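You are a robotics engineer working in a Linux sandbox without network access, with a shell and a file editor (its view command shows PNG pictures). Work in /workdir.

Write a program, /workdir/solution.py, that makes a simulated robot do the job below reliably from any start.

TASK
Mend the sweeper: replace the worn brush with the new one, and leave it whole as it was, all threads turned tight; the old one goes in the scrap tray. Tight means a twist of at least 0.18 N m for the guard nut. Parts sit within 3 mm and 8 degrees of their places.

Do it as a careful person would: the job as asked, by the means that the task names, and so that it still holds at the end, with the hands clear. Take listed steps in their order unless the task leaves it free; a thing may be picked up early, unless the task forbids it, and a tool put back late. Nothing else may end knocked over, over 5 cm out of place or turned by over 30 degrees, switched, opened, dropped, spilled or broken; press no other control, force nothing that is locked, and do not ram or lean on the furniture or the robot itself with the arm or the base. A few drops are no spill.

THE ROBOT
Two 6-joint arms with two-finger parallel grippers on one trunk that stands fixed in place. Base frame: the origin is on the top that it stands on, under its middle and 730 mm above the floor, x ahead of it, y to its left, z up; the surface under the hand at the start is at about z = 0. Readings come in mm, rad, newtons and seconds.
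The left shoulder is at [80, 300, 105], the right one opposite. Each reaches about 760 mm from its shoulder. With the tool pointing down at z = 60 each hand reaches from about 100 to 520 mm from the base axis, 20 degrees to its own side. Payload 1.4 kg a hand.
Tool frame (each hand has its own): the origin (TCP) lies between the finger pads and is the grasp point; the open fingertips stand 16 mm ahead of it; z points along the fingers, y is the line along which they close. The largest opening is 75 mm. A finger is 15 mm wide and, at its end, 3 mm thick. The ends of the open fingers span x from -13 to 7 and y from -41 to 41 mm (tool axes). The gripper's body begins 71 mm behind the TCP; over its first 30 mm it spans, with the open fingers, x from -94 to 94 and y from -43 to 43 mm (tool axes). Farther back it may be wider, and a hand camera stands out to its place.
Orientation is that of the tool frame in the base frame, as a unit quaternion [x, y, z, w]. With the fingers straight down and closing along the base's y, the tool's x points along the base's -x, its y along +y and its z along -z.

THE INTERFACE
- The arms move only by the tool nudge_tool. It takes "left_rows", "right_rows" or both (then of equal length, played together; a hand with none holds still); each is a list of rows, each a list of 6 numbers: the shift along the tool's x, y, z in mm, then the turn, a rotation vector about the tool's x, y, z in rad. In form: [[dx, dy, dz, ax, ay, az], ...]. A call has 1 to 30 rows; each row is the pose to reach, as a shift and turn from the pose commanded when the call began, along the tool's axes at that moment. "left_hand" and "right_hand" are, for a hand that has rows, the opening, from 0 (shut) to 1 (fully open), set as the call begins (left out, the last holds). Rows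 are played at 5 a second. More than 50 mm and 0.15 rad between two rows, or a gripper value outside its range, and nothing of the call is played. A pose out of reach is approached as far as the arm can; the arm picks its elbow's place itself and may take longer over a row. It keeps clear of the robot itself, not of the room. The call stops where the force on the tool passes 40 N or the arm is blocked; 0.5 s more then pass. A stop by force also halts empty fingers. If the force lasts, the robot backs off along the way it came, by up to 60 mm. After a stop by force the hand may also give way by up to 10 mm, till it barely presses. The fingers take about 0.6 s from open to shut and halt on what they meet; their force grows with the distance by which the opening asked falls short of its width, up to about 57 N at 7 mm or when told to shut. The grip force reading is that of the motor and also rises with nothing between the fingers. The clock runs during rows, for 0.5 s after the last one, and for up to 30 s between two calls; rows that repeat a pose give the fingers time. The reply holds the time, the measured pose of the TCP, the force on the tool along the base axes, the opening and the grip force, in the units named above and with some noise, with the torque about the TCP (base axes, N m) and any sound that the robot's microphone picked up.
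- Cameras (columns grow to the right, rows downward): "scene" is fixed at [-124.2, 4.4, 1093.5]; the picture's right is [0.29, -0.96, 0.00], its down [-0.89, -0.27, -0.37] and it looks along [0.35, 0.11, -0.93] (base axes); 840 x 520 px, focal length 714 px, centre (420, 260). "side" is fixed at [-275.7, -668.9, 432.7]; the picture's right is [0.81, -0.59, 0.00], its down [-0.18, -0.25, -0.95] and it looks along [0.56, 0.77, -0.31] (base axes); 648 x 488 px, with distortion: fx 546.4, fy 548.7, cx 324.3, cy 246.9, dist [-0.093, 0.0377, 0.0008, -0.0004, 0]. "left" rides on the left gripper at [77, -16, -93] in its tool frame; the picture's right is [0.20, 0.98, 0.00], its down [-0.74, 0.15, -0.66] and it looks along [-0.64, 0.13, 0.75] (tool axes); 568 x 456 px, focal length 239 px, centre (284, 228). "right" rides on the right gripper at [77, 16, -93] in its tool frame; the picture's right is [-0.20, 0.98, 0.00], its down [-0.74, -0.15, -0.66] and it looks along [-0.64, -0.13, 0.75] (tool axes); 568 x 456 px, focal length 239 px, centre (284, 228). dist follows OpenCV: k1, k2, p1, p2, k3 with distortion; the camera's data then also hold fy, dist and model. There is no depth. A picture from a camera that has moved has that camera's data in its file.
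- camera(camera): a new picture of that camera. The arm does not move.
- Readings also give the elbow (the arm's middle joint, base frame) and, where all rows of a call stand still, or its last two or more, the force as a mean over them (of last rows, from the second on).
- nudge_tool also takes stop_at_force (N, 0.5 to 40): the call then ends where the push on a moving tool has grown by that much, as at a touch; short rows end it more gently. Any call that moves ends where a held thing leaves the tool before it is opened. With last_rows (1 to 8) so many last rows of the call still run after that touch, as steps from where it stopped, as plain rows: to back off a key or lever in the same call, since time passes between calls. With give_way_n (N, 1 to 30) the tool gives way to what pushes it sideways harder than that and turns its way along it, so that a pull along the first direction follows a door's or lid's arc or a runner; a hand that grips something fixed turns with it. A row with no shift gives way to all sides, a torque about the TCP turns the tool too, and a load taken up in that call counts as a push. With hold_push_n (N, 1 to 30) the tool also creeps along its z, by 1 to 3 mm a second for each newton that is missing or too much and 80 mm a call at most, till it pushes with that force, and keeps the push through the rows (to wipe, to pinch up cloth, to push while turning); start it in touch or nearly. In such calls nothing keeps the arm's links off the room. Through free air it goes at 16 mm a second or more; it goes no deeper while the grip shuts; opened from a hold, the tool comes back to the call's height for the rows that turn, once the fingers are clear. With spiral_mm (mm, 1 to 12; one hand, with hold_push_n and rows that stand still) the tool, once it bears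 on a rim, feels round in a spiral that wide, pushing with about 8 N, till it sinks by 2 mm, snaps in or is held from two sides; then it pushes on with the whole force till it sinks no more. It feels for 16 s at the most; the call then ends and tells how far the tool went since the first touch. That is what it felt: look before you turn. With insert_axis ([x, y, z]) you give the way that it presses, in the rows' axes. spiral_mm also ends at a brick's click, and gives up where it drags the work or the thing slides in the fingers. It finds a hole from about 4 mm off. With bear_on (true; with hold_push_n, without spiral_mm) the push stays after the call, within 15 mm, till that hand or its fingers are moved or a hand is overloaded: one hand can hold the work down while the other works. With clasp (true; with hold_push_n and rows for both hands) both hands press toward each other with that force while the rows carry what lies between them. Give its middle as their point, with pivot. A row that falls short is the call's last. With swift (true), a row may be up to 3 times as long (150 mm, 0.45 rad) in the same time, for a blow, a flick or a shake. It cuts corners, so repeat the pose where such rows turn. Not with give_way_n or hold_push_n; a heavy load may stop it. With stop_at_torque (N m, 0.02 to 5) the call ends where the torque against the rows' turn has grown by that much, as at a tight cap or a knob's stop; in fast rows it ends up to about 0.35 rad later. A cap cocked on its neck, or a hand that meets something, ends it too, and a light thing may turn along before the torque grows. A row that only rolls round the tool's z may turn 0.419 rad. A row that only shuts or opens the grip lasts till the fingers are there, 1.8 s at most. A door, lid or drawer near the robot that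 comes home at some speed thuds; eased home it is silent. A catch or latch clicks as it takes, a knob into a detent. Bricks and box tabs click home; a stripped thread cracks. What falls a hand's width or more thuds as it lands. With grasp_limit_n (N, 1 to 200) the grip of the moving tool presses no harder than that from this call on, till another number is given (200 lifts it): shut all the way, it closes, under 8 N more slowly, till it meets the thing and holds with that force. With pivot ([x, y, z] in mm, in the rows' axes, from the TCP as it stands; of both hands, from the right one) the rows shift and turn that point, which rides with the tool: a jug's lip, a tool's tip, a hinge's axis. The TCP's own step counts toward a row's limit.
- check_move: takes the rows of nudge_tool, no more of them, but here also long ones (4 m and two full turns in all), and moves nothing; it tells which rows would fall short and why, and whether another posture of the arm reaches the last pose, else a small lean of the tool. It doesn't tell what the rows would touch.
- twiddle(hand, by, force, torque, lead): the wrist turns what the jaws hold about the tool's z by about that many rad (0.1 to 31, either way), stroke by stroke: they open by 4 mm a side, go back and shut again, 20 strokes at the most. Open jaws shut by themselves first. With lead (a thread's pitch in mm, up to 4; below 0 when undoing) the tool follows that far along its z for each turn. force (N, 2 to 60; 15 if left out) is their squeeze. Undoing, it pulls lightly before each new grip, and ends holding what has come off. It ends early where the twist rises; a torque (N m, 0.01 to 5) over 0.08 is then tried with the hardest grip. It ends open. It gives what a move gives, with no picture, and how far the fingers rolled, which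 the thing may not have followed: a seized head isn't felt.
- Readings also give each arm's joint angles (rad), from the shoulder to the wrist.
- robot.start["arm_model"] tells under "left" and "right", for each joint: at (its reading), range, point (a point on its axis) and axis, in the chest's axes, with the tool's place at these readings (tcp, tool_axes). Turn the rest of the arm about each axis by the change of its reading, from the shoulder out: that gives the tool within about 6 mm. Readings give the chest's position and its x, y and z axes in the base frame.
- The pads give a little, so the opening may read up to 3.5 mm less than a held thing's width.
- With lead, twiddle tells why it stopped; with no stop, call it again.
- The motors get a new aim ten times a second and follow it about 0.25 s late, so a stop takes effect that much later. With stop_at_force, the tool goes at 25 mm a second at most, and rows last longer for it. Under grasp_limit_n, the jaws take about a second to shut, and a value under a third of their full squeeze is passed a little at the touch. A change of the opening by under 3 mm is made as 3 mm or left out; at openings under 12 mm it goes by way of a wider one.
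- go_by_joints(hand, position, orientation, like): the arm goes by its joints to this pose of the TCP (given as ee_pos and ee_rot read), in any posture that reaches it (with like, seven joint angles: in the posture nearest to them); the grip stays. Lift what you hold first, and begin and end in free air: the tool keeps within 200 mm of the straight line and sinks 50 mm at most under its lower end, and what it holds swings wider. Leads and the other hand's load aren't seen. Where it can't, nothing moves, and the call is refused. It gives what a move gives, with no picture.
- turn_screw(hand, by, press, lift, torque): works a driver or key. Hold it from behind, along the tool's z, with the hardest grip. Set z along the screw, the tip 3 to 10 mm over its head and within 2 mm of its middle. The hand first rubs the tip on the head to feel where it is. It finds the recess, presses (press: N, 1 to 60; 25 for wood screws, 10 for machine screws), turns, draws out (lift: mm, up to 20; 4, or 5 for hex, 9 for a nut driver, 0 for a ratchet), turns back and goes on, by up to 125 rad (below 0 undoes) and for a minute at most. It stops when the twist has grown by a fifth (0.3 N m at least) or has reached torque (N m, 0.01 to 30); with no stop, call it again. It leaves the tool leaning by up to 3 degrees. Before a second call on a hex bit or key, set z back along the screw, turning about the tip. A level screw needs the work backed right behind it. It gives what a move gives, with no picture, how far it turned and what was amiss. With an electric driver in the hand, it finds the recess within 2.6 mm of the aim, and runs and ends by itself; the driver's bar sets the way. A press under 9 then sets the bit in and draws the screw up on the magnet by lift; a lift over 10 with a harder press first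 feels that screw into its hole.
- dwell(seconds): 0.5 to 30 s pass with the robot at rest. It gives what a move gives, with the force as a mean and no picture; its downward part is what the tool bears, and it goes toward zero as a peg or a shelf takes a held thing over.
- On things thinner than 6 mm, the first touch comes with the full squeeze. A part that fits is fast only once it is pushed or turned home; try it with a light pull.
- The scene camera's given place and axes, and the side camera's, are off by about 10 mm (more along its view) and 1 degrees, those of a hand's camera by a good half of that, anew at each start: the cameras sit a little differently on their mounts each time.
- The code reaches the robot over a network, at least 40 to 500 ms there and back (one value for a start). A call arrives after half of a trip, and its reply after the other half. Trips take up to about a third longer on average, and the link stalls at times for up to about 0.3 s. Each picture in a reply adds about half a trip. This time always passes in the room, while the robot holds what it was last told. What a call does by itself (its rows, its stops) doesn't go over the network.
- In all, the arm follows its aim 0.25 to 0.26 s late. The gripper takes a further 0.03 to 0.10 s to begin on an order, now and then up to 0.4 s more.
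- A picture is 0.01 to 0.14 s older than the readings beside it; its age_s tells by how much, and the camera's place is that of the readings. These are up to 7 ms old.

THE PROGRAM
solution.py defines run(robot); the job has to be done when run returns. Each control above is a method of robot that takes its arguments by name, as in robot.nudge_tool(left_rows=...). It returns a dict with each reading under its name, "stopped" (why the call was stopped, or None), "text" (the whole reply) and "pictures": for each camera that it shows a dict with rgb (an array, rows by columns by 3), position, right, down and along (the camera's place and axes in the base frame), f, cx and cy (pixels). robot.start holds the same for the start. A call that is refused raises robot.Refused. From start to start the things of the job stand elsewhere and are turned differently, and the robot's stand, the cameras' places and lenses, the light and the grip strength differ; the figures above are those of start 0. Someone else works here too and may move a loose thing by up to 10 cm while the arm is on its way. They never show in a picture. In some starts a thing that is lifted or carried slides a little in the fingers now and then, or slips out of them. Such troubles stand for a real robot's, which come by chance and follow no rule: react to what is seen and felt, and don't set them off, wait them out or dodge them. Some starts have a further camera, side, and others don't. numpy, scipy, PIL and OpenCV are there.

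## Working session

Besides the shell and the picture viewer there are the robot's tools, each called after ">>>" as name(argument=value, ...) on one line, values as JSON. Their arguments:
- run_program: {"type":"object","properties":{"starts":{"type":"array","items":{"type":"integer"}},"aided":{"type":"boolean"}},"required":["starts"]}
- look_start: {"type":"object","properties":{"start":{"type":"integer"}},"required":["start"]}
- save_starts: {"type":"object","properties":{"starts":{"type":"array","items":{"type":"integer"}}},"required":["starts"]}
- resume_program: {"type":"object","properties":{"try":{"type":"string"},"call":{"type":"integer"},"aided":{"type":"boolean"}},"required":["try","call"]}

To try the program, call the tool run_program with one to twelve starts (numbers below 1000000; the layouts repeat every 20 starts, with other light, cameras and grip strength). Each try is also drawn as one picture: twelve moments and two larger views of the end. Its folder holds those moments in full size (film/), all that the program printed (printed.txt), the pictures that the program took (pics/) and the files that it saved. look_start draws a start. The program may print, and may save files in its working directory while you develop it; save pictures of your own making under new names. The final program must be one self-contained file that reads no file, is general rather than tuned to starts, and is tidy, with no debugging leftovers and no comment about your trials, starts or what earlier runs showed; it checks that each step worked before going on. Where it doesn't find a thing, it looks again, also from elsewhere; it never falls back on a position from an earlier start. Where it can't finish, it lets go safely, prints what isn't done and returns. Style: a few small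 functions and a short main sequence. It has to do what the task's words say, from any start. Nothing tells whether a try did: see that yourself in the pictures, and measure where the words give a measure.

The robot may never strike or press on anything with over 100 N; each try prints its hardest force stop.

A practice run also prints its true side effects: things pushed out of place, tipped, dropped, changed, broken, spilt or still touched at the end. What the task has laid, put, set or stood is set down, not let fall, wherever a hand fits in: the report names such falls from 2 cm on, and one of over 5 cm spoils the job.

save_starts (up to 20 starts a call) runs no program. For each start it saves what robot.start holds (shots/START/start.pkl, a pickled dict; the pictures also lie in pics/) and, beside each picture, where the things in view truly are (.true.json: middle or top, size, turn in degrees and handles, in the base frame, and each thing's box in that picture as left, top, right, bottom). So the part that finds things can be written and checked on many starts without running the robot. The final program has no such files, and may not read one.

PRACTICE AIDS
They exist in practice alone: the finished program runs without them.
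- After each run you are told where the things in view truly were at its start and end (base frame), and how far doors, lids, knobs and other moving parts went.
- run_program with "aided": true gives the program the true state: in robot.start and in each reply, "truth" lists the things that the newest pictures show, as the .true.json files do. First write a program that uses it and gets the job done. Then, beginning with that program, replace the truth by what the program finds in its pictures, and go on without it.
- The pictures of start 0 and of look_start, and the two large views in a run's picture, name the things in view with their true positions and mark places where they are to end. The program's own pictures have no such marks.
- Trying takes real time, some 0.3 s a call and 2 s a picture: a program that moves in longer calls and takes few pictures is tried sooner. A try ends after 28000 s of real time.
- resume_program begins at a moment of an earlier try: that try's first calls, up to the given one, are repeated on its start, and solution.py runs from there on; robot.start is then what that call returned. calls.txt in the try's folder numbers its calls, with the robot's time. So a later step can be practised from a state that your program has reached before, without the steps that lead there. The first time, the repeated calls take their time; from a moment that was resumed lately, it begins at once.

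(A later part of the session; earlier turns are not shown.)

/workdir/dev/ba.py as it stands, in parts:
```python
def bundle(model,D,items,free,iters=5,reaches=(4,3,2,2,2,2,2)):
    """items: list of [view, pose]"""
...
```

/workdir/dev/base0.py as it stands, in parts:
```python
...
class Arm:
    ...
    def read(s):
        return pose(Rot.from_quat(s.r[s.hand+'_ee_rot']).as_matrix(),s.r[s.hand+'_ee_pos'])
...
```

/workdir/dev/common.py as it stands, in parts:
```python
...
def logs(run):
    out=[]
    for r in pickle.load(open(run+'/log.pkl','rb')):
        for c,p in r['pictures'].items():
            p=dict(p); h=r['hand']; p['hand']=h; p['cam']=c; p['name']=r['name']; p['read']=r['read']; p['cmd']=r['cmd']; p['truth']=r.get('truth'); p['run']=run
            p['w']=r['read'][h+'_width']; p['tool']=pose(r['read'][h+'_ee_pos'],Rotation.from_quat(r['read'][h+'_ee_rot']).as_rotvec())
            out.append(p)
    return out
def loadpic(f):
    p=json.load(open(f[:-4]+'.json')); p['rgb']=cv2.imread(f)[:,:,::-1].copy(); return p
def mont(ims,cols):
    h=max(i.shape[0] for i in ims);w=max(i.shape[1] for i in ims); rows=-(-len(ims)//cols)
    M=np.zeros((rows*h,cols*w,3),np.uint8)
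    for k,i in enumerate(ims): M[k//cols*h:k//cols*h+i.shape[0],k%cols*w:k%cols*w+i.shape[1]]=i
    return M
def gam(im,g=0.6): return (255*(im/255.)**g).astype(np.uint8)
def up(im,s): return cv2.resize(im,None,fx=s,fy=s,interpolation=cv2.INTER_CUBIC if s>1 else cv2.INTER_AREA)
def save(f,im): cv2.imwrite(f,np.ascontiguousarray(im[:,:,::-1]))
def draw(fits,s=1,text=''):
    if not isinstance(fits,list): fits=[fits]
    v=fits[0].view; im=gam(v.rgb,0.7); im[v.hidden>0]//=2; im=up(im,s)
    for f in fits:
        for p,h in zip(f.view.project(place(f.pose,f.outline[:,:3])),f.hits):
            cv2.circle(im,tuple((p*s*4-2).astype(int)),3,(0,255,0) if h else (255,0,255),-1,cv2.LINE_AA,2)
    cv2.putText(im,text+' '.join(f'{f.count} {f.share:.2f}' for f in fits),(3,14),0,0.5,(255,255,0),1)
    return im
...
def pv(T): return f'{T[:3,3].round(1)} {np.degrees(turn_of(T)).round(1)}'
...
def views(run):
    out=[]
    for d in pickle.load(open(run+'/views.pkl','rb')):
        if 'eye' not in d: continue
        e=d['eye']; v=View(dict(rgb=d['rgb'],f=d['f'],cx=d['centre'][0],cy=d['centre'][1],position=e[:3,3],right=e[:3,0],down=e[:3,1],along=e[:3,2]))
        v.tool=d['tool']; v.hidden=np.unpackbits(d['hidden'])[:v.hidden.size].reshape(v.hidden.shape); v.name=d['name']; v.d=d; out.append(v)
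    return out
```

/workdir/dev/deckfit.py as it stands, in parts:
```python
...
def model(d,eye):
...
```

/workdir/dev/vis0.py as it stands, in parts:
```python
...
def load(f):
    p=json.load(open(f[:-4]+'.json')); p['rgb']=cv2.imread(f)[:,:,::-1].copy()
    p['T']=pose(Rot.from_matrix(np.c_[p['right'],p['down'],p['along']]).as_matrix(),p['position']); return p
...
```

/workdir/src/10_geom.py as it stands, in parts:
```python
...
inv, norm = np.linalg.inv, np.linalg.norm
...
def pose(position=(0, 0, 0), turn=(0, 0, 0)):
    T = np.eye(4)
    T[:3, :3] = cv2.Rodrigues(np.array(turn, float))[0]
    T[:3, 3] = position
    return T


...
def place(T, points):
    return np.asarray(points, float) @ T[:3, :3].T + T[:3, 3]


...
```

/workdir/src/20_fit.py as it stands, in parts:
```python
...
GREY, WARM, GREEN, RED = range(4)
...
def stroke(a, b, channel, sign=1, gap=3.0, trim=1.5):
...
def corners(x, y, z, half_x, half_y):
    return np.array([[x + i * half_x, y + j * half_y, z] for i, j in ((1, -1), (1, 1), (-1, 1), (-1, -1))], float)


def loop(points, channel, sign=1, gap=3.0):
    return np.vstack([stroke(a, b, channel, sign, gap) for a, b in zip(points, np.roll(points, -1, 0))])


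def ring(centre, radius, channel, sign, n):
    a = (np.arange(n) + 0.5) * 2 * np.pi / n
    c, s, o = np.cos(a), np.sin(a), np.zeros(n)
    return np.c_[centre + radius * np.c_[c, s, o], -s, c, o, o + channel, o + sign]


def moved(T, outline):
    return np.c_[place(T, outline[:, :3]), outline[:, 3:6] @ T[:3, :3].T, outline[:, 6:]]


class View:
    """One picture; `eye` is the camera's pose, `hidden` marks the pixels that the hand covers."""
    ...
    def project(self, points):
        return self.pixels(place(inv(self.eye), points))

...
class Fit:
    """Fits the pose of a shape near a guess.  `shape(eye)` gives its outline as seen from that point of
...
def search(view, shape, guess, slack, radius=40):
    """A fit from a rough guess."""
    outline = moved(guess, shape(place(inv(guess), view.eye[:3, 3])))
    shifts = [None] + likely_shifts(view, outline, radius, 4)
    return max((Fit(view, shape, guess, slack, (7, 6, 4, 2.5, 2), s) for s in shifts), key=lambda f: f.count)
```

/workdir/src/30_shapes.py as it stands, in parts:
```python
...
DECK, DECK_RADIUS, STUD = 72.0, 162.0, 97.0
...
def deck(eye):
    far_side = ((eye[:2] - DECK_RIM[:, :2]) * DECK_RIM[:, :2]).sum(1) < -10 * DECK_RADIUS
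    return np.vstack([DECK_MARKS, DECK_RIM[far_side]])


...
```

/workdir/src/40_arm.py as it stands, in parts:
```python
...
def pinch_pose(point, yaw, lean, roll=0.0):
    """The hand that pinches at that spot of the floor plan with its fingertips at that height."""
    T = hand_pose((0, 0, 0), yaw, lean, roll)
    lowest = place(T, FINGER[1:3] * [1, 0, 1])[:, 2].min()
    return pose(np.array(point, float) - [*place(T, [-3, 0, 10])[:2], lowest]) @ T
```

View /workdir/pics/a.png

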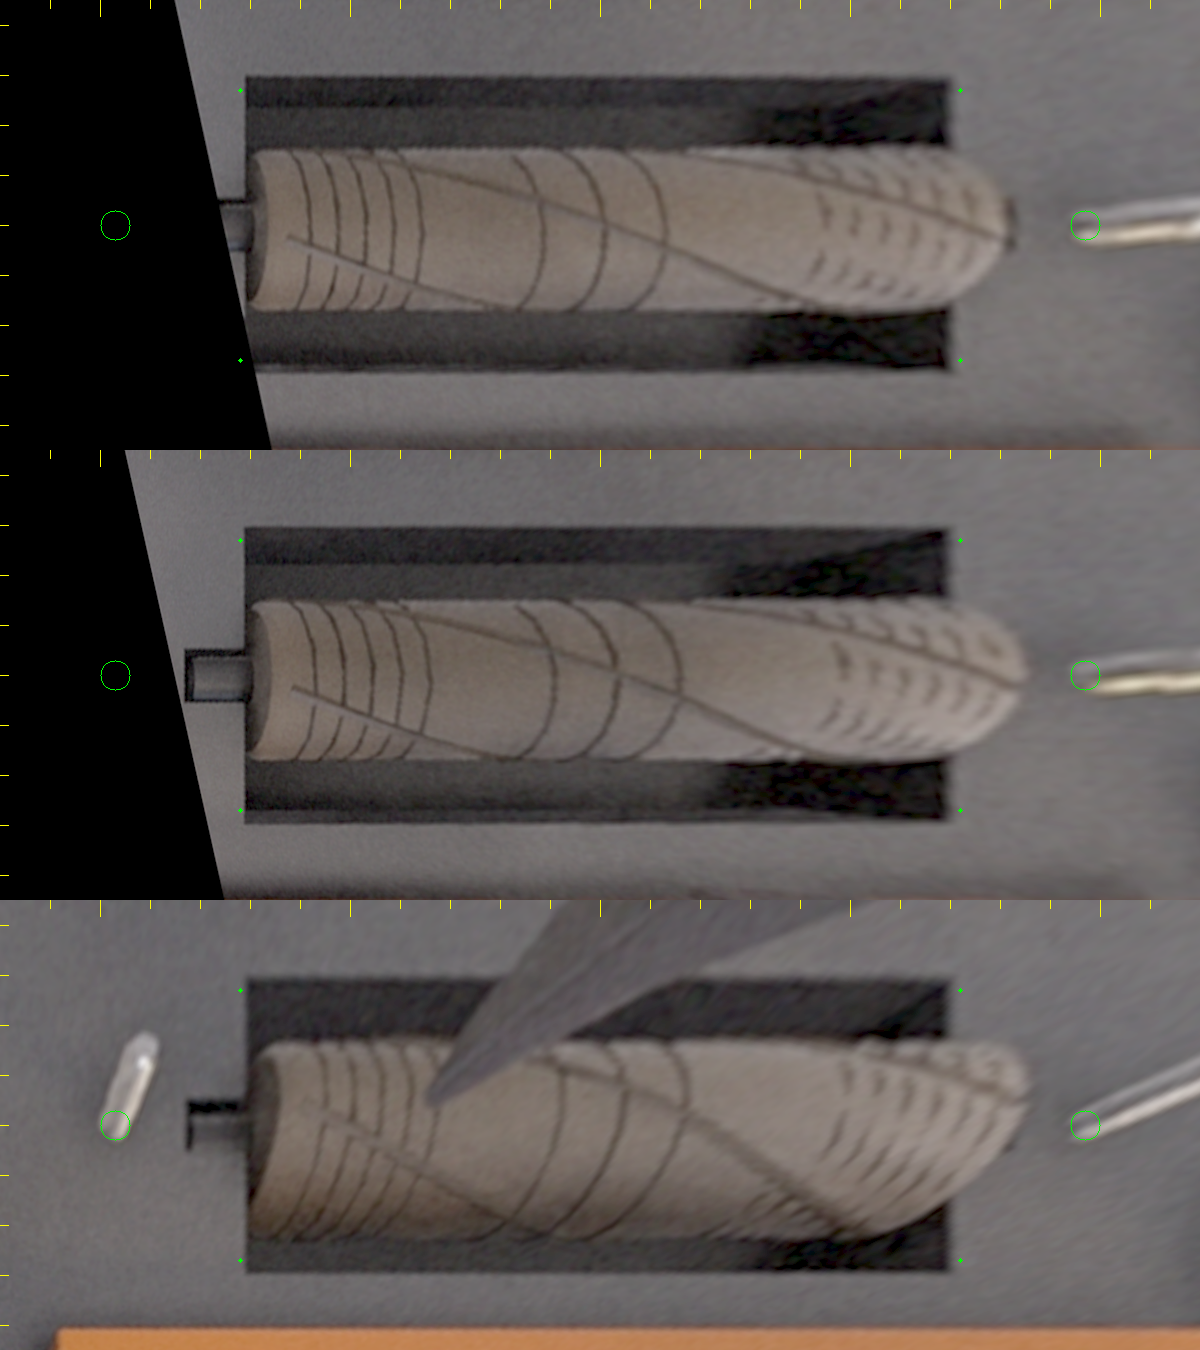

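View /workdir/pics/b.png

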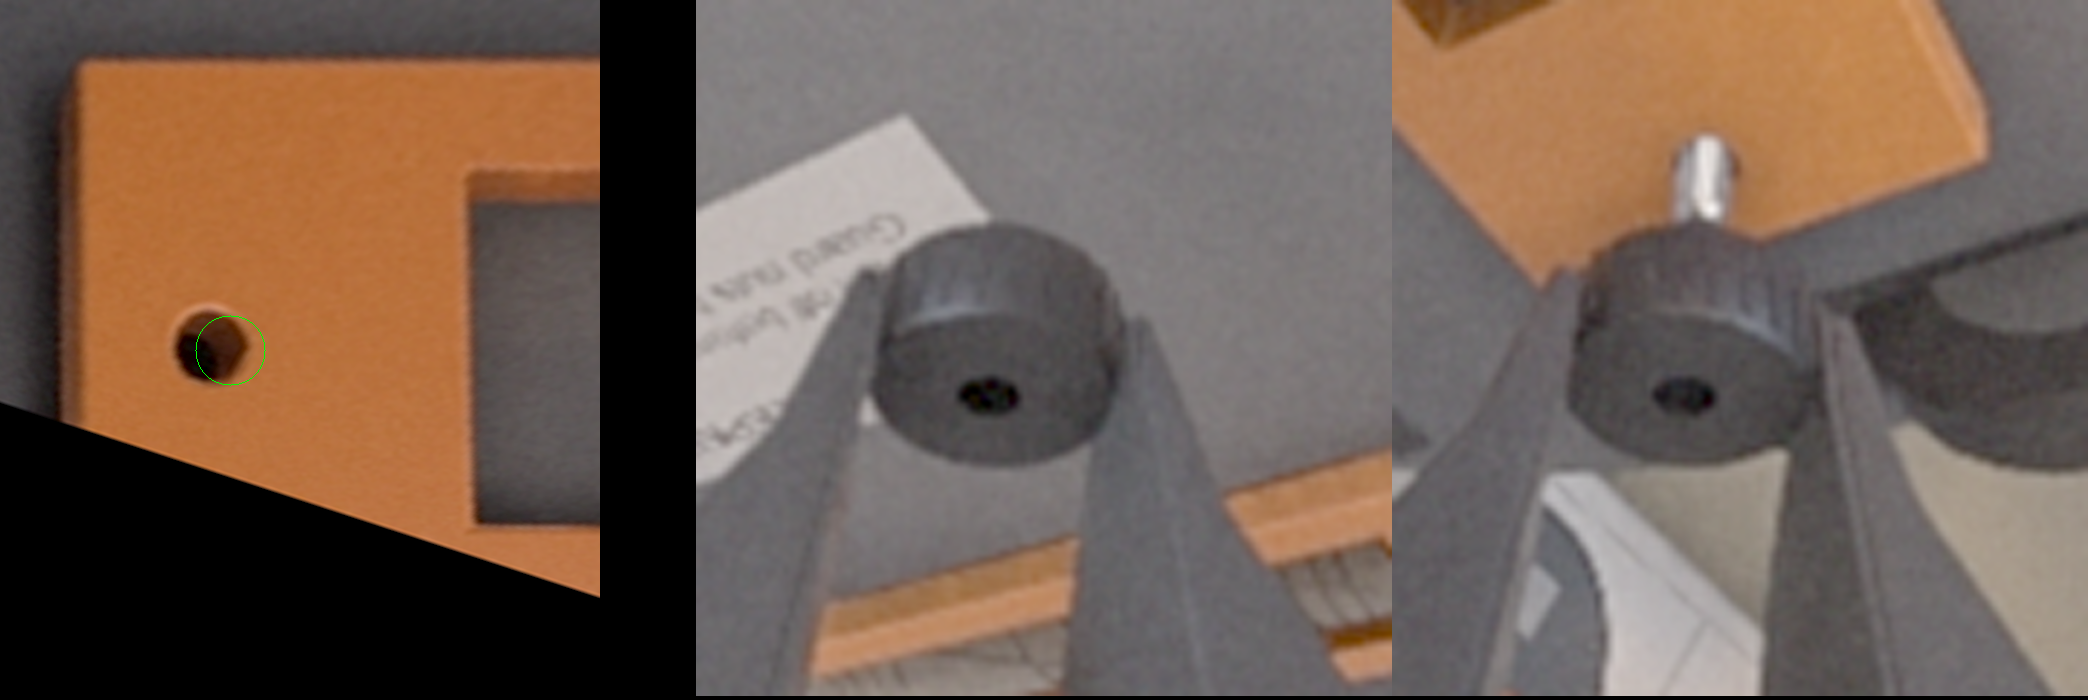

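```bash
cd /workdir; ls runs/002_start0/pics/*.png | tr '\n' ' '; python3 - <<'E'
exec(open('dev/common.py').read())
ims=[]
for r in ('0','2','4','8','11','18'):
    L=logs('runs/003_start'+r)
    if r=='0': print([(p['cam'],p['name']) for p in L])
    for p in L:
        im=p['rgb'].astype(int); g=((im[...,1]-im[...,0]>25)&(im[...,1]-im[...,2]>10)).sum()
        if g>2500 and p['cam']=='right': ims.append((g,r,p['name'],p['rgb']))
for f in sorted(glob.glob('runs/002_start0/pics/*right.png')):
    p=loadpic(f); im=p['rgb'].astype(int); g=((im[...,1]-im[...,0]>25)&(im[...,1]-im[...,2]>10)).sum()
    if g>2500: ims.append((g,f,'',p['rgb']))
print([i[:3] for i in ims])
ims.sort(key=lambda i:-i[0])
save('pics/a.png',mont([up(gam(i[3][:300,80:490],.75),1.5) for i in ims[:4]],2))
E
```

```text
runs/002_start0/pics/000_left.png runs/002_start0/pics/000_right.png runs/002_start0/pics/000_scene.png runs/002_start0/pics/000_side.png runs/002_start0/pics/002_right.png runs/002_start0/pics/004_right.png runs/002_start0/pics/007_right.png runs/002_start0/pics/009_right.png runs/002_start0/pics/011_right.png runs/002_start0/pics/015_right.png runs/002_start0/pics/020_left.png runs/002_start0/pics/022_left.png runs/002_start0/pics/025_left.png runs/002_start0/pics/028_left.png runs/002_start0/pics/031_left.png runs/002_start0/pics/033_left.png runs/002_start0/pics/036_left.png runs/002_start0/pics/038_left.png runs/002_start0/pics/040_left.png runs/002_start0/pics/042_left.png [('left', 'finger'), ('left', 'finger'), ('left', 'finger'), ('left', 'finger'), ('left', 'finger'), ('left', 'deck'), ('left', 'deck'), ('left', 'deck'), ('left', 'deck'), ('left', 'deck'), ('left', 'deck'), ('right', 'finger'), ('right', 'finger'), ('right', 'finger'), ('right', 'finger'), ('right', 'finger'),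 ('right', 'deck'), ('right', 'deck'), ('right', 'deck'), ('right', 'deck'), ('right', 'deck'), ('right', 'deck')]
[(np.int64(7090), '0', 'finger'), (np.int64(6928), '0', 'finger'), (np.int64(6994), '0', 'finger'), (np.int64(7010), '0', 'finger'), (np.int64(7002), '0', 'finger'), (np.int64(2761), '0', 'deck'), (np.int64(6643), '2', 'finger'), (np.int64(6666), '2', 'finger'), (np.int64(6647), '2', 'finger'), (np.int64(6811), '2', 'finger'), (np.int64(6794), '2', 'finger'), (np.int64(2653), '2', 'deck'), (np.int64(5028), '4', 'finger'), (np.int64(5491), '4', 'finger'), (np.int64(5691), '4', 'finger'), (np.int64(5568), '4', 'finger'), (np.int64(5575), '4', 'finger'), (np.int64(5715), '11', 'finger'), (np.int64(5572), '11', 'finger'), (np.int64(5669), '11', 'finger'), (np.int64(5551), '11', 'finger'), (np.int64(5580), '11', 'finger'), (np.int64(3461), '11', 'deck'), (np.int64(8293), 'runs/002_start0/pics/002_right.png', ''), (np.int64(8141), 'runs/002_start0/pics/004_right.png', ''), (np.int64(7943), 'runs/002_start0/pics/007_right.png', ''), (np.int64(9698), 'runs/002_start0/pics/009_right.png', ''), (np.int64(4712), 'runs/002_start0/pics/011_right.png', ''), (np.int64(4541), 'runs/002_start0/pics/015_right.png', '')]
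```

View /workdir/pics/a.png

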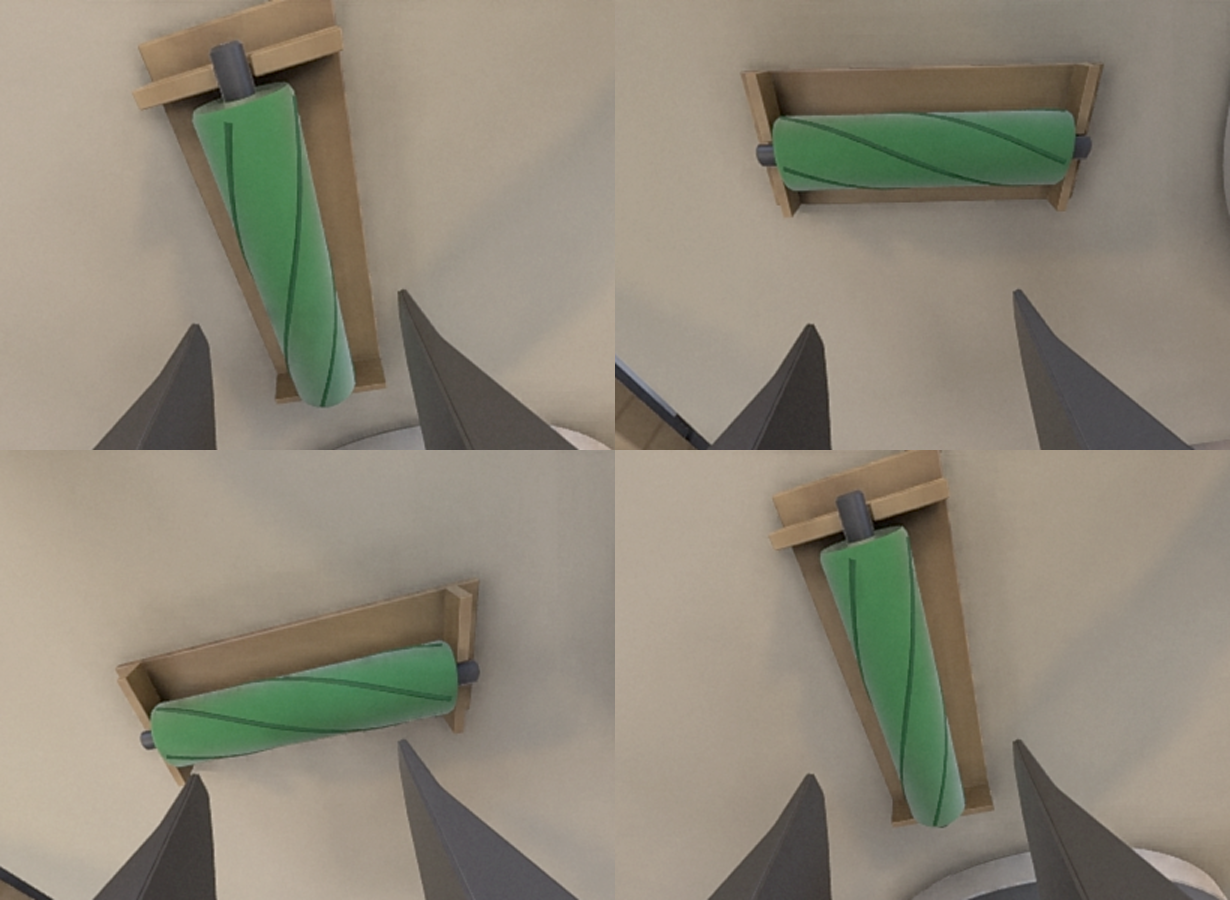

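```bash
cd /workdir; python3 - <<'E'
s=open('src/20_fit.py').read()
s=s.replace('''def moved(T, outline):''','''def cylinder(eye, radius, low, high, channel, sign, bevel=0.0):
    """The silhouette of a cylinder about z."""
    bearing, half = np.arctan2(eye[1], eye[0]), np.arccos(min(radius / norm(eye[:2]), 1))
    rows = []
    for end, z in ((-1, low), (1, high)):
        foot = radius * np.array([np.cos(bearing + end * half), np.sin(bearing + end * half), 0])
        rows.append(stroke(foot + (low + bevel) * Z, foot + (high - bevel) * Z, channel, sign * end))
        face_shows = end * (eye[2] - z) > 0
        rim = ring((z - end * bevel) * Z, radius - bevel, channel, sign * (end if face_shows else -end), 48)
        rows.append(rim[(rim[:, :2] @ eye[:2] > radius ** 2) != face_shows])
    return np.vstack(rows)


def moved(T, outline):''')
open('src/20_fit.py','w').write(s)
E
cat > dev/t1.py <<'E'
exec(open('/workdir/dev/common.py').read()); exec(open('/workdir/dev/ba.py').read())
AX=pose(turn=-np.pi/2*X)
def brushm(D,eye,ch=GREEN):
    e=place(inv(AX),eye); return moved(AX,cylinder(e,17.0,-D['h'],D['h'],ch,1,D['b']))
items=[]
for f in ('002','004','007','009','011','015'):
    p=loadpic(f'runs/002_start0/pics/{f}_right.png'); v=View(p)
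    G=pose([294,-236,25],np.radians(-12)*Z); D=dict(h=69,b=.6)
    f=search(v,lambda e:brushm(D,e),G,[15,15,15,.1,1e-3,.1],60); print(f.count,f.share,pv(f.pose)); items.append([v,f.pose,f])
save('pics/a.png',mont([draw(i[2])[:300] for i in items],3))
def bundle2(model,D,items,free):
    for h in (67,68,69,70,71):
      for b in (0,.6,1.2):
        r=[Fit(v,lambda e:model(dict(h=h,b=b),e),T,[15,15,15,.1,1e-3,.1],(4,3,2,2)) for v,T,_ in items]
        print(h,b,sum(f.count for f in r),np.mean([np.minimum(abs(f.miss),1).mean() for f in r]).round(3))
bundle2(brushm,D,items,0)
V=views('runs/005_start9')
def wellm(D,eye):
    x,y,a,b=D['x'],D['y'],D['a'],D['b']
    return np.vstack([deck(eye),loop(corners(0,0,DECK,x,y),GREY,-1)])
D=bundle(wellm,dict(x=29.5,y=70.7,a=5,b=83),[[v,v.d['S']] for v in V[-9:]],['x','y'])
E
python3 dev/t1.py
```

```text
80 0.5882352941176471 [ 298.3 -242.7   24.3] [ -1.8   0.2 -10.5]
89 0.6544117647058824 [ 297.7 -239.9   22.6] [ -4.7   0.5 -13.3]
124 0.8985507246376812 [ 302.5 -233.1   20. ] [  2.7  -0.3 -10.1]
118 0.855072463768116 [ 302.5 -231.8   20.7] [  1.5  -0.2 -10.3]
128 0.927536231884058 [ 301.  -232.7   19.3] [  1.9  -0.2 -10.6]
126 0.9130434782608695 [ 289.6 -242.3   18.3] [ -4.3   0.4 -10.5]
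67 0 628 0.51
67 0.6 655 0.476
67 1.2 620 0.487
68 0 648 0.472
68 0.6 638 0.485
68 1.2 628 0.505
69 0 696 0.443
69 0.6 668 0.449
69 1.2 664 0.469
70 0 710 0.423
70 0.6 697 0.433
70 1.2 675 0.445
71 0 752 0.402
71 0.6 726 0.406
71 1.2 693 0.42
med 0.183 in 0.884
med 0.123 in 0.906
med 0.113 in 0.925
med 0.113 in 0.924
med 0.111 in 0.925
{'x': 29.7, 'y': 71.17}
```

View /workdir/pics/a.png

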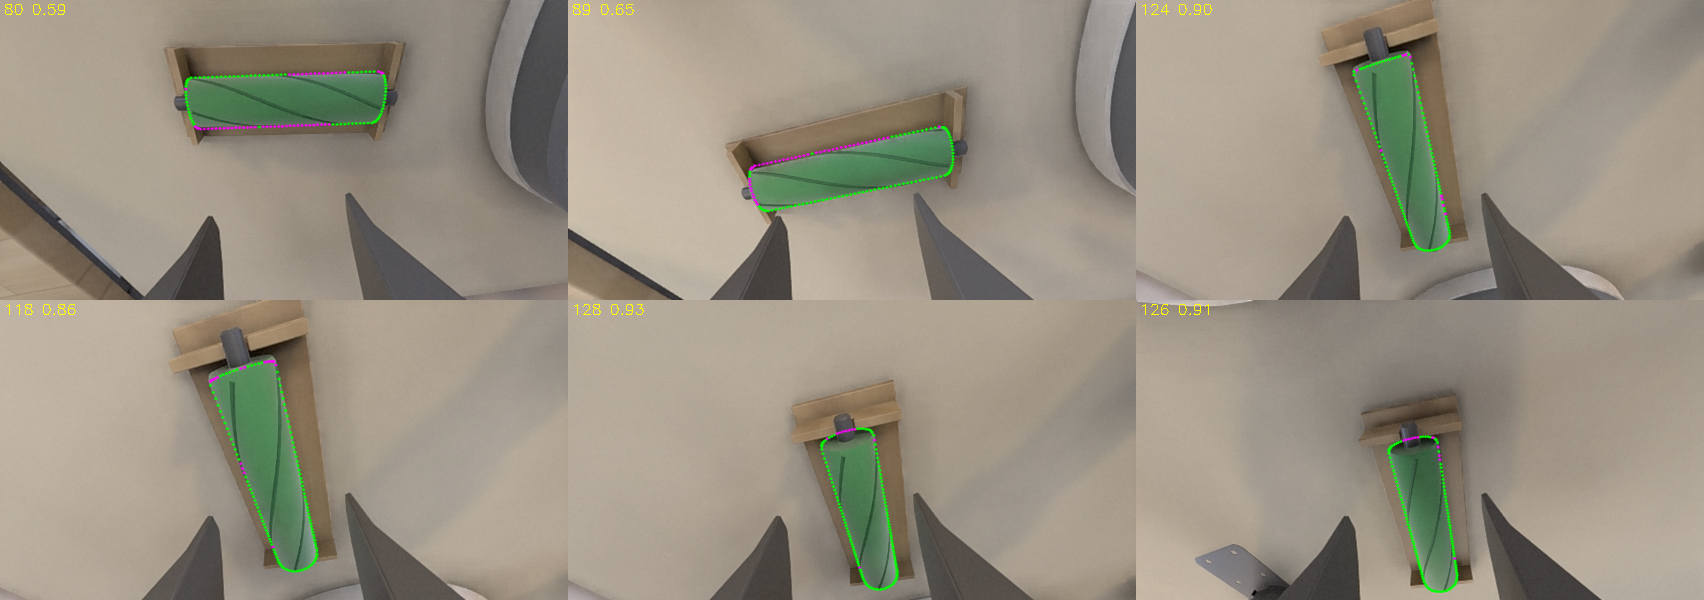

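```bash
cd /workdir; python3 - <<'E'
s=open('src/20_fit.py').read()
a=s.index('def cylinder'); b=s.index('def moved')
s=s[:a]+'''def cylinder(eye, radius, low, high, channel, sign, lid=False):
    """The outline of what shows of a cylinder's side, about z; with lid, together with its top."""
    bearing, half = np.arctan2(eye[1], eye[0]), np.arccos(min(radius / norm(eye[:2]), 1))
    rows = []
    for end, z in ((-1, low), (1, high)):
        foot = radius * np.array([np.cos(bearing + end * half), np.sin(bearing + end * half), 0])
        behind = lid and end > 0
        rim = ring(z * Z, radius, channel, sign * (1 if behind else -end), 48)
        rows += [stroke(foot + low * Z, foot + high * Z, channel, sign * end),
                 rim[(rim[:, :2] @ eye[:2] > radius ** 2) != behind]]
    return np.vstack(rows)


'''+s[b:]
open('src/20_fit.py','w').write(s)
E
cat > dev/t1.py <<'E'
exec(open('/workdir/dev/common.py').read()); exec(open('/workdir/dev/ba.py').read())
AX=pose(turn=-np.pi/2*X)
def brushm(D,eye,ch=GREEN):
    e=place(inv(AX),eye); return moved(AX,cylinder(e,D['r'],-D['h'],D['h'],ch,1))
items=[]
for f in ('002','004','007','009','011','015'):
    p=loadpic(f'runs/002_start0/pics/{f}_right.png'); v=View(p)
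    G=pose([294,-236,25],np.radians(-12)*Z); D=dict(h=70,r=16)
    f=search(v,lambda e:brushm(D,e),G,[15,15,15,.1,1e-3,.1],60); print(f.count,f.share,pv(f.pose)); items.append([v,f.pose,f])
for r in (15.4,15.7,16,16.3,16.6):
    R=[Fit(v,lambda e:brushm(dict(h=70,r=r),e),T,[15,15,15,.1,1e-3,.1],(4,3,2,2)) for v,T,_ in items]
    print(r,sum(f.count for f in R),np.mean([np.minimum(abs(f.miss),1).mean() for f in R]).round(3))
V=views('runs/005_start9'); S=V[-1].d['S']; W=[]
for v in V[-5:]:
    f=Fit(v,lambda e:brushm(dict(h=70,r=16),e,WARM),S@pose([0,0,66.5]),[3,3,3,.03,1e-3,.03]); print('worn',f.count,round(f.share,2),pv(inv(S)@f.pose)); W.append(f)
def nutm(eye,r=12.8): return np.vstack([cylinder(eye,r,0,12,GREY,-1,True),ring(12*Z,3,GREY,-1,16)])
N=[]
for i,c in ((3,(0,97,81)),(4,(0,97,81)),(16,(-127,60,72)),(17,(-127,60,72)),(18,(-127,60,72)),(35,(-127,-60,72)),(36,(-127,-60,72)),(37,(-127,-60,72))):
    v=V[i]; f=Fit(v,nutm,S@pose(c),[3,3,3,.03,.03,1e-3]); print('nut',v.name,f.count,round(f.share,2),pv(inv(S)@f.pose)); N.append(f)
for i in (11,12,13,14,15,30,31,32,33,34):
    v=V[i]; G=v.tool@inv(pinch_pose(2.5*Z,0,np.radians(15))); f=Fit(v,nutm,G,[3,1,3,.02,.05,1e-3]); print('held',v.name,f.count,round(f.share,2),pv(inv(G)@f.pose),place(inv(S),f.pose[:3,3]).round(1)); N.append(f)
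def crop(f,s=4,h=35):
    c=f.view.project(f.pose[:3,3]+[0,0,6]).astype(int); im=draw(f,s); return im[max(0,(c[1]-h)*s):(c[1]+h)*s,(c[0]-h)*s:(c[0]+h)*s]
save('pics/a.png',mont([draw(i[2])[:300] for i in items[2:5]]+[draw(f)[:300] for f in W[1:4]],3))
save('pics/b.png',mont([crop(f) for f in N],6))
E
python3 dev/t1.py
```

```text
111 0.8043478260869565 [ 298.5 -242.4   22. ] [ -3.3   0.3 -11.5]
114 0.8260869565217391 [ 297.8 -242.3   22.6] [  1.   -0.1 -10.1]
122 0.8970588235294118 [ 301.4 -234.5   26.1] [ -2.6   0.3 -11.1]
110 0.8088235294117647 [ 301.1 -234.3   26.2] [ -2.4   0.3 -11.2]
117 0.8602941176470589 [ 299.6 -236.4   25.7] [ -2.2   0.2 -11.2]
125 0.9191176470588235 [ 291.3 -237.8   25.6] [  0.4  -0.  -11.1]
15.4 605 0.494
15.7 663 0.445
16 699 0.372
16.3 732 0.331
16.6 763 0.352
worn 67 0.57 [-0.2 -0.2 66.9] [ 0.8 -0.   0.5]
worn 85 0.63 [-1.   0.5 67.5] [ 1.6  0.  -0.2]
worn 85 0.62 [-0.7  0.7 67. ] [ 1.3 -0.   0.1]
worn 84 0.79 [-0.6 -0.3 67.3] [ 0.5 -0.   0.4]
worn 92 0.71 [ 0.5 -0.6 65.7] [0.5 0.  0.2]
nut  60 0.83 [ 0.  95.  78.2] [1.2 0.2 0. ]
nut  57 0.79 [-0.1 95.2 78.6] [1.1 0.2 0. ]
nut let 62 0.86 [-126.    58.4   70.3] [1.  0.8 0. ]
nut parked 61 0.85 [-125.7   58.2   69.9] [1.  0.7 0. ]
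nut parked 61 0.85 [-125.6   58.3   69.2] [1.2 0.8 0. ]
nut let 66 0.92 [-127.   -59.6   70.3] [-0.5  0.1 -0. ]
nut parked 64 0.89 [-127.2  -59.7   70.2] [-0.6 -0.1 -0. ]
nut parked 67 0.93 [-126.9  -59.6   69.5] [-0.3 -0.  -0. ]
held off 41 0.87 [ 1.6  0.3 -1.8] [-0.3  0.6  0. ] [  1.1  99.1 100.7]
held up 47 1.0 [ 1.8  0.4 -1.9] [ 0.2  1.3 -0. ] [  0.6  95.6 112.3]
held  48 1.0 [ 2.2  0.4 -2.2] [-0.   0.9 -0. ] [-123.7   61.4  110.8]
held  40 0.85 [ 1.5  0.2 -1.8] [-0.   1.2  0. ] [-126.7   59.3   77.8]
held set 45 0.96 [ 1.1  0.2 -1.4] [ 0.1  1.5 -0. ] [-125.9   58.2   70.3]
held off 48 0.98 [ 1.4 -0.3 -1.9] [-0.1  0.6  0. ] [ -1.2 -96.9 101.5]
held up 48 0.98 [ 0.9 -0.3 -1.5] [-0.1  0.5  0. ] [ -0.6 -98.7 109.6]
held  49 1.0 [ 1.1 -0.3 -1.7] [-0.1  0.9  0. ] [-126.7  -61.8  108.1]
held  39 0.8 [ 0.7 -0.2 -1.5] [-0.3  0.8  0. ] [-126.8  -59.    78.1]
held set 49 1.0 [ 0.8 -0.2 -1.6] [-0.3  0.5  0. ] [-127.3  -59.7   70.6]
```

View /workdir/pics/a.png

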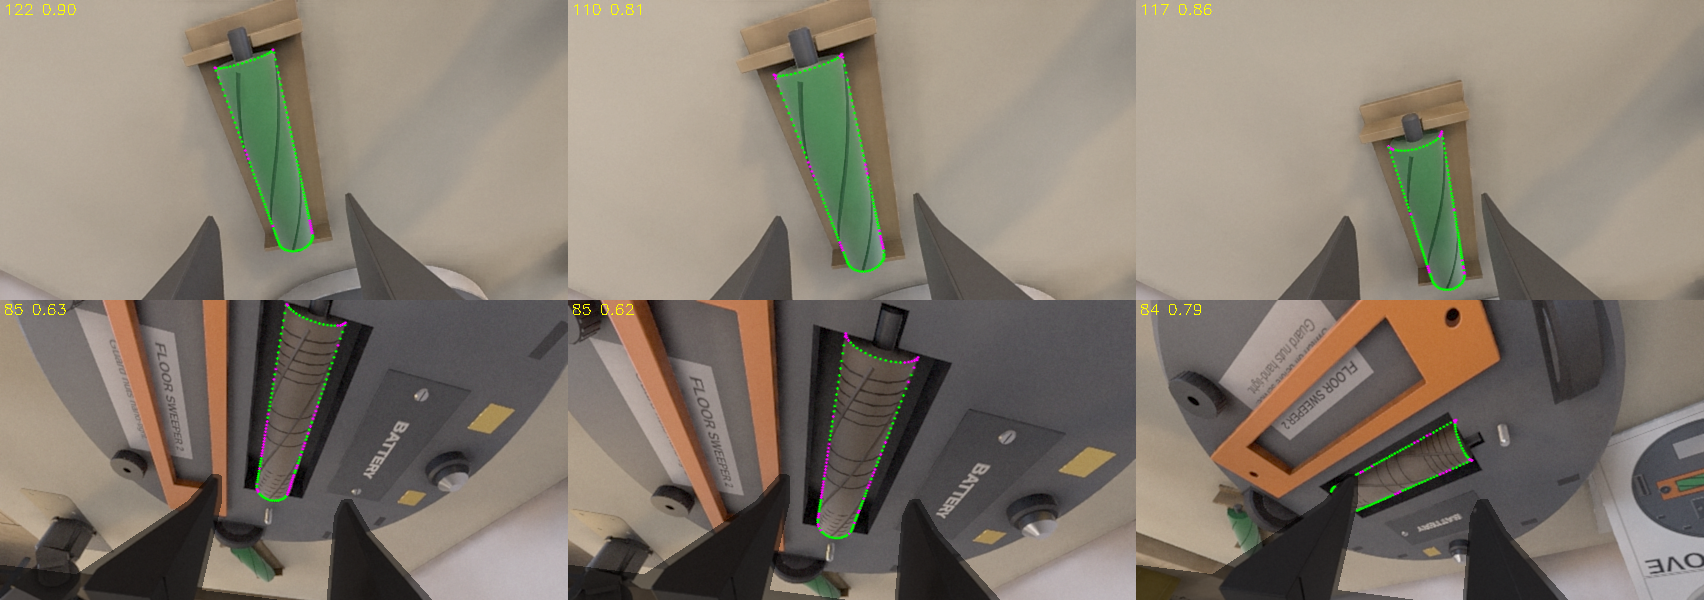

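View /workdir/pics/b.png

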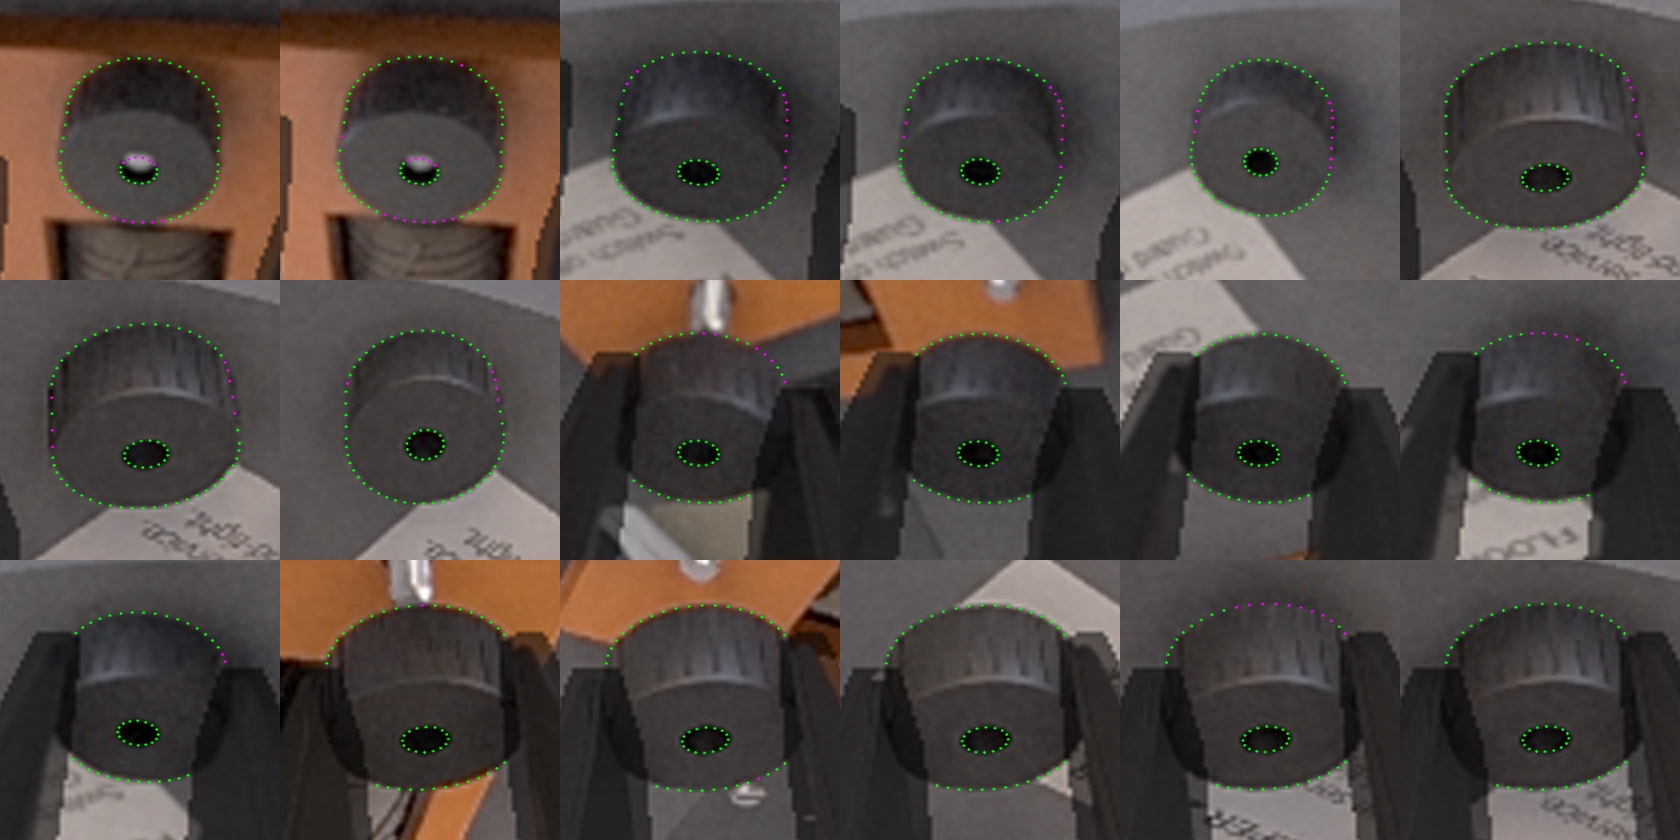

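```bash
cd /workdir; cat > dev/t2.py <<'E'
exec(open('/workdir/dev/common.py').read())
import itertools
# nut dims
V=views('runs/005_start9')+views('runs/005_start0')
S={}
def nutm(r,lo,hi): return lambda eye: np.vstack([cylinder(eye,r,lo,hi,GREY,-1,True),ring(12*Z,3,GREY,-1,16)])
sel=[v for v in V if v.name in('let','parked')]
for r,lo,hi in ((12.8,0,12),(12.6,0,12),(12.6,.4,11.7),(12.5,.4,11.7),(12.7,.7,11.6),(12.4,0,12)):
    z=[];c=0
    for v in sel:
        S=v.d['S']; t=place(inv(S),v.tool[:3,3])
        if t[0]>-100: continue
        f=Fit(v,nutm(r,lo,hi),S@pose([-127,60*np.sign(t[1]),72]),[5,5,5,.002,.002,1e-3]); z.append(f.pose[2,3]-72); c+=np.minimum(abs(f.miss),1).mean()
    print(r,lo,hi,np.round(z,1),round(c,2))
# colours
rows={}
for n in range(20):
    for cam in ('scene',):
        v=View(loadpic(f'shots/{n}/pics/000_{cam}.png')); T=json.load(open(f'shots/{n}/pics/000_{cam}.true.json'))['things']
        T={t['name']:t for t in T if 'centre' in t}
        def col(name,pts):
            t=T.get(name)
            if not t: return
            b=t['box']; c=np.array([(b[0]+b[2])/2,(b[1]+b[3])/2]); p=v.project(np.array(t['centre'])+pts)
            p=p+(c-v.project(np.array(t['centre'],float))); p=p.astype(int)
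            return np.median(v.smooth[np.clip(p[:,1],0,519),np.clip(p[:,0],0,839)],0)
        for k,(name,pts) in dict(guard=('brush guard',[[x,y,4] for x in(-20,20) for y in(-80,80)]),deck=('brush guard',[[x,y,-5] for x in(-50,-60) for y in(-80,80,0)]),worn=('worn brush',[[0,y,10] for y in(-30,0,30)]),new=('brush',[[0,y,10] for y in(-5,0,5)]),tray=('scrap tray',[[x,y,-5] for x in(-35,35) for y in(-90,-70,70,90)]),table=('brush guard',[[-60,y,-77] for y in(-200,-205,-210)])).items():
            c=col(name,np.array(pts,float))
            if c is not None: rows.setdefault(k,[]).append(c)
for k,c in rows.items(): print(k,' '.join('/'.join(str(int(x)) for x in r) for r in c))
E
python3 dev/t2.py
```

```text
12.8 0 12 [-2.3 -2.6 -3.5 -1.8 -1.9 -2.7 -2.1 -2.3 -2.7 -2.7 -3.4 -3.1] 3.89
12.6 0 12 [-1.4 -1.5 -2.  -1.1 -1.1 -1.2 -1.3 -1.2 -1.2 -1.8 -2.3 -1.6] 3.84
12.6 0.4 11.7 [ 0.1  0.1 -0.3  0.3  0.5  0.4  0.1  0.1  0.4 -0.3 -0.7 -0. ] 3.31
12.5 0.4 11.7 [ 0.5  0.6  0.5  0.7  1.   1.1  0.5  0.7  1.1  0.1 -0.2  0.8] 3.28
12.7 0.7 11.6 [ 0.6  0.3 -0.2  0.7  0.8  0.4  0.6  0.3  0.5  0.  -0.3 -0. ] 3.26
12.4 0 12 [-0.5 -0.4 -0.4 -0.3 -0.1  0.3 -0.4 -0.1  0.3 -0.9 -1.2 -0.1] 3.81
guard 154/78/33 136/69/31 166/81/37 149/79/38 150/75/34 134/72/34 123/64/28 136/67/29 138/70/30 129/62/27 126/64/30 138/70/31 138/71/31 159/78/31 144/70/32 143/75/33 143/74/33 171/83/38 155/75/36 132/66/30
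deck 72/69/71 65/63/64 80/73/73 69/68/74 72/66/66 60/62/68 57/56/59 62/59/61 65/61/62 61/54/56 60/58/61 65/62/62 65/62/65 73/69/68 68/63/63 71/69/71 68/66/68 79/72/72 78/67/64 62/59/60
worn 90/74/62 75/64/57 92/73/59 81/68/59 75/61/50 65/58/53 69/58/48 70/57/49 78/63/53 70/53/44 65/58/50 74/62/51 75/62/54 89/71/59 79/67/58 80/67/55 70/60/47 89/72/60 78/58/43 68/57/49
new 52/106/60 60/110/64 57/106/58 50/100/59 50/93/49 50/110/67 47/98/57 208/200/205 51/95/53 47/85/47 52/100/58 48/95/52 51/92/58 50/102/55 55/105/58 47/94/52 42/83/46 61/115/65 54/98/49 56/99/59
tray 87/28/27 86/25/23 95/36/33 89/54/53 81/28/25 81/29/29 76/23/22 79/41/37 73/37/36 69/22/20 68/57/53 84/39/37 75/26/25 92/31/27 93/25/21 98/60/53 60/29/27 95/47/49 82/25/22 75/36/35
table 137/128/115 137/121/99 158/138/120 139/131/121 136/117/97 134/130/117 122/127/140 143/125/105 133/120/104 133/114/97 126/112/96 49/40/28 139/127/111 139/128/110 151/132/108 141/131/113 131/124/107 164/140/117 154/127/103 141/123/102
```

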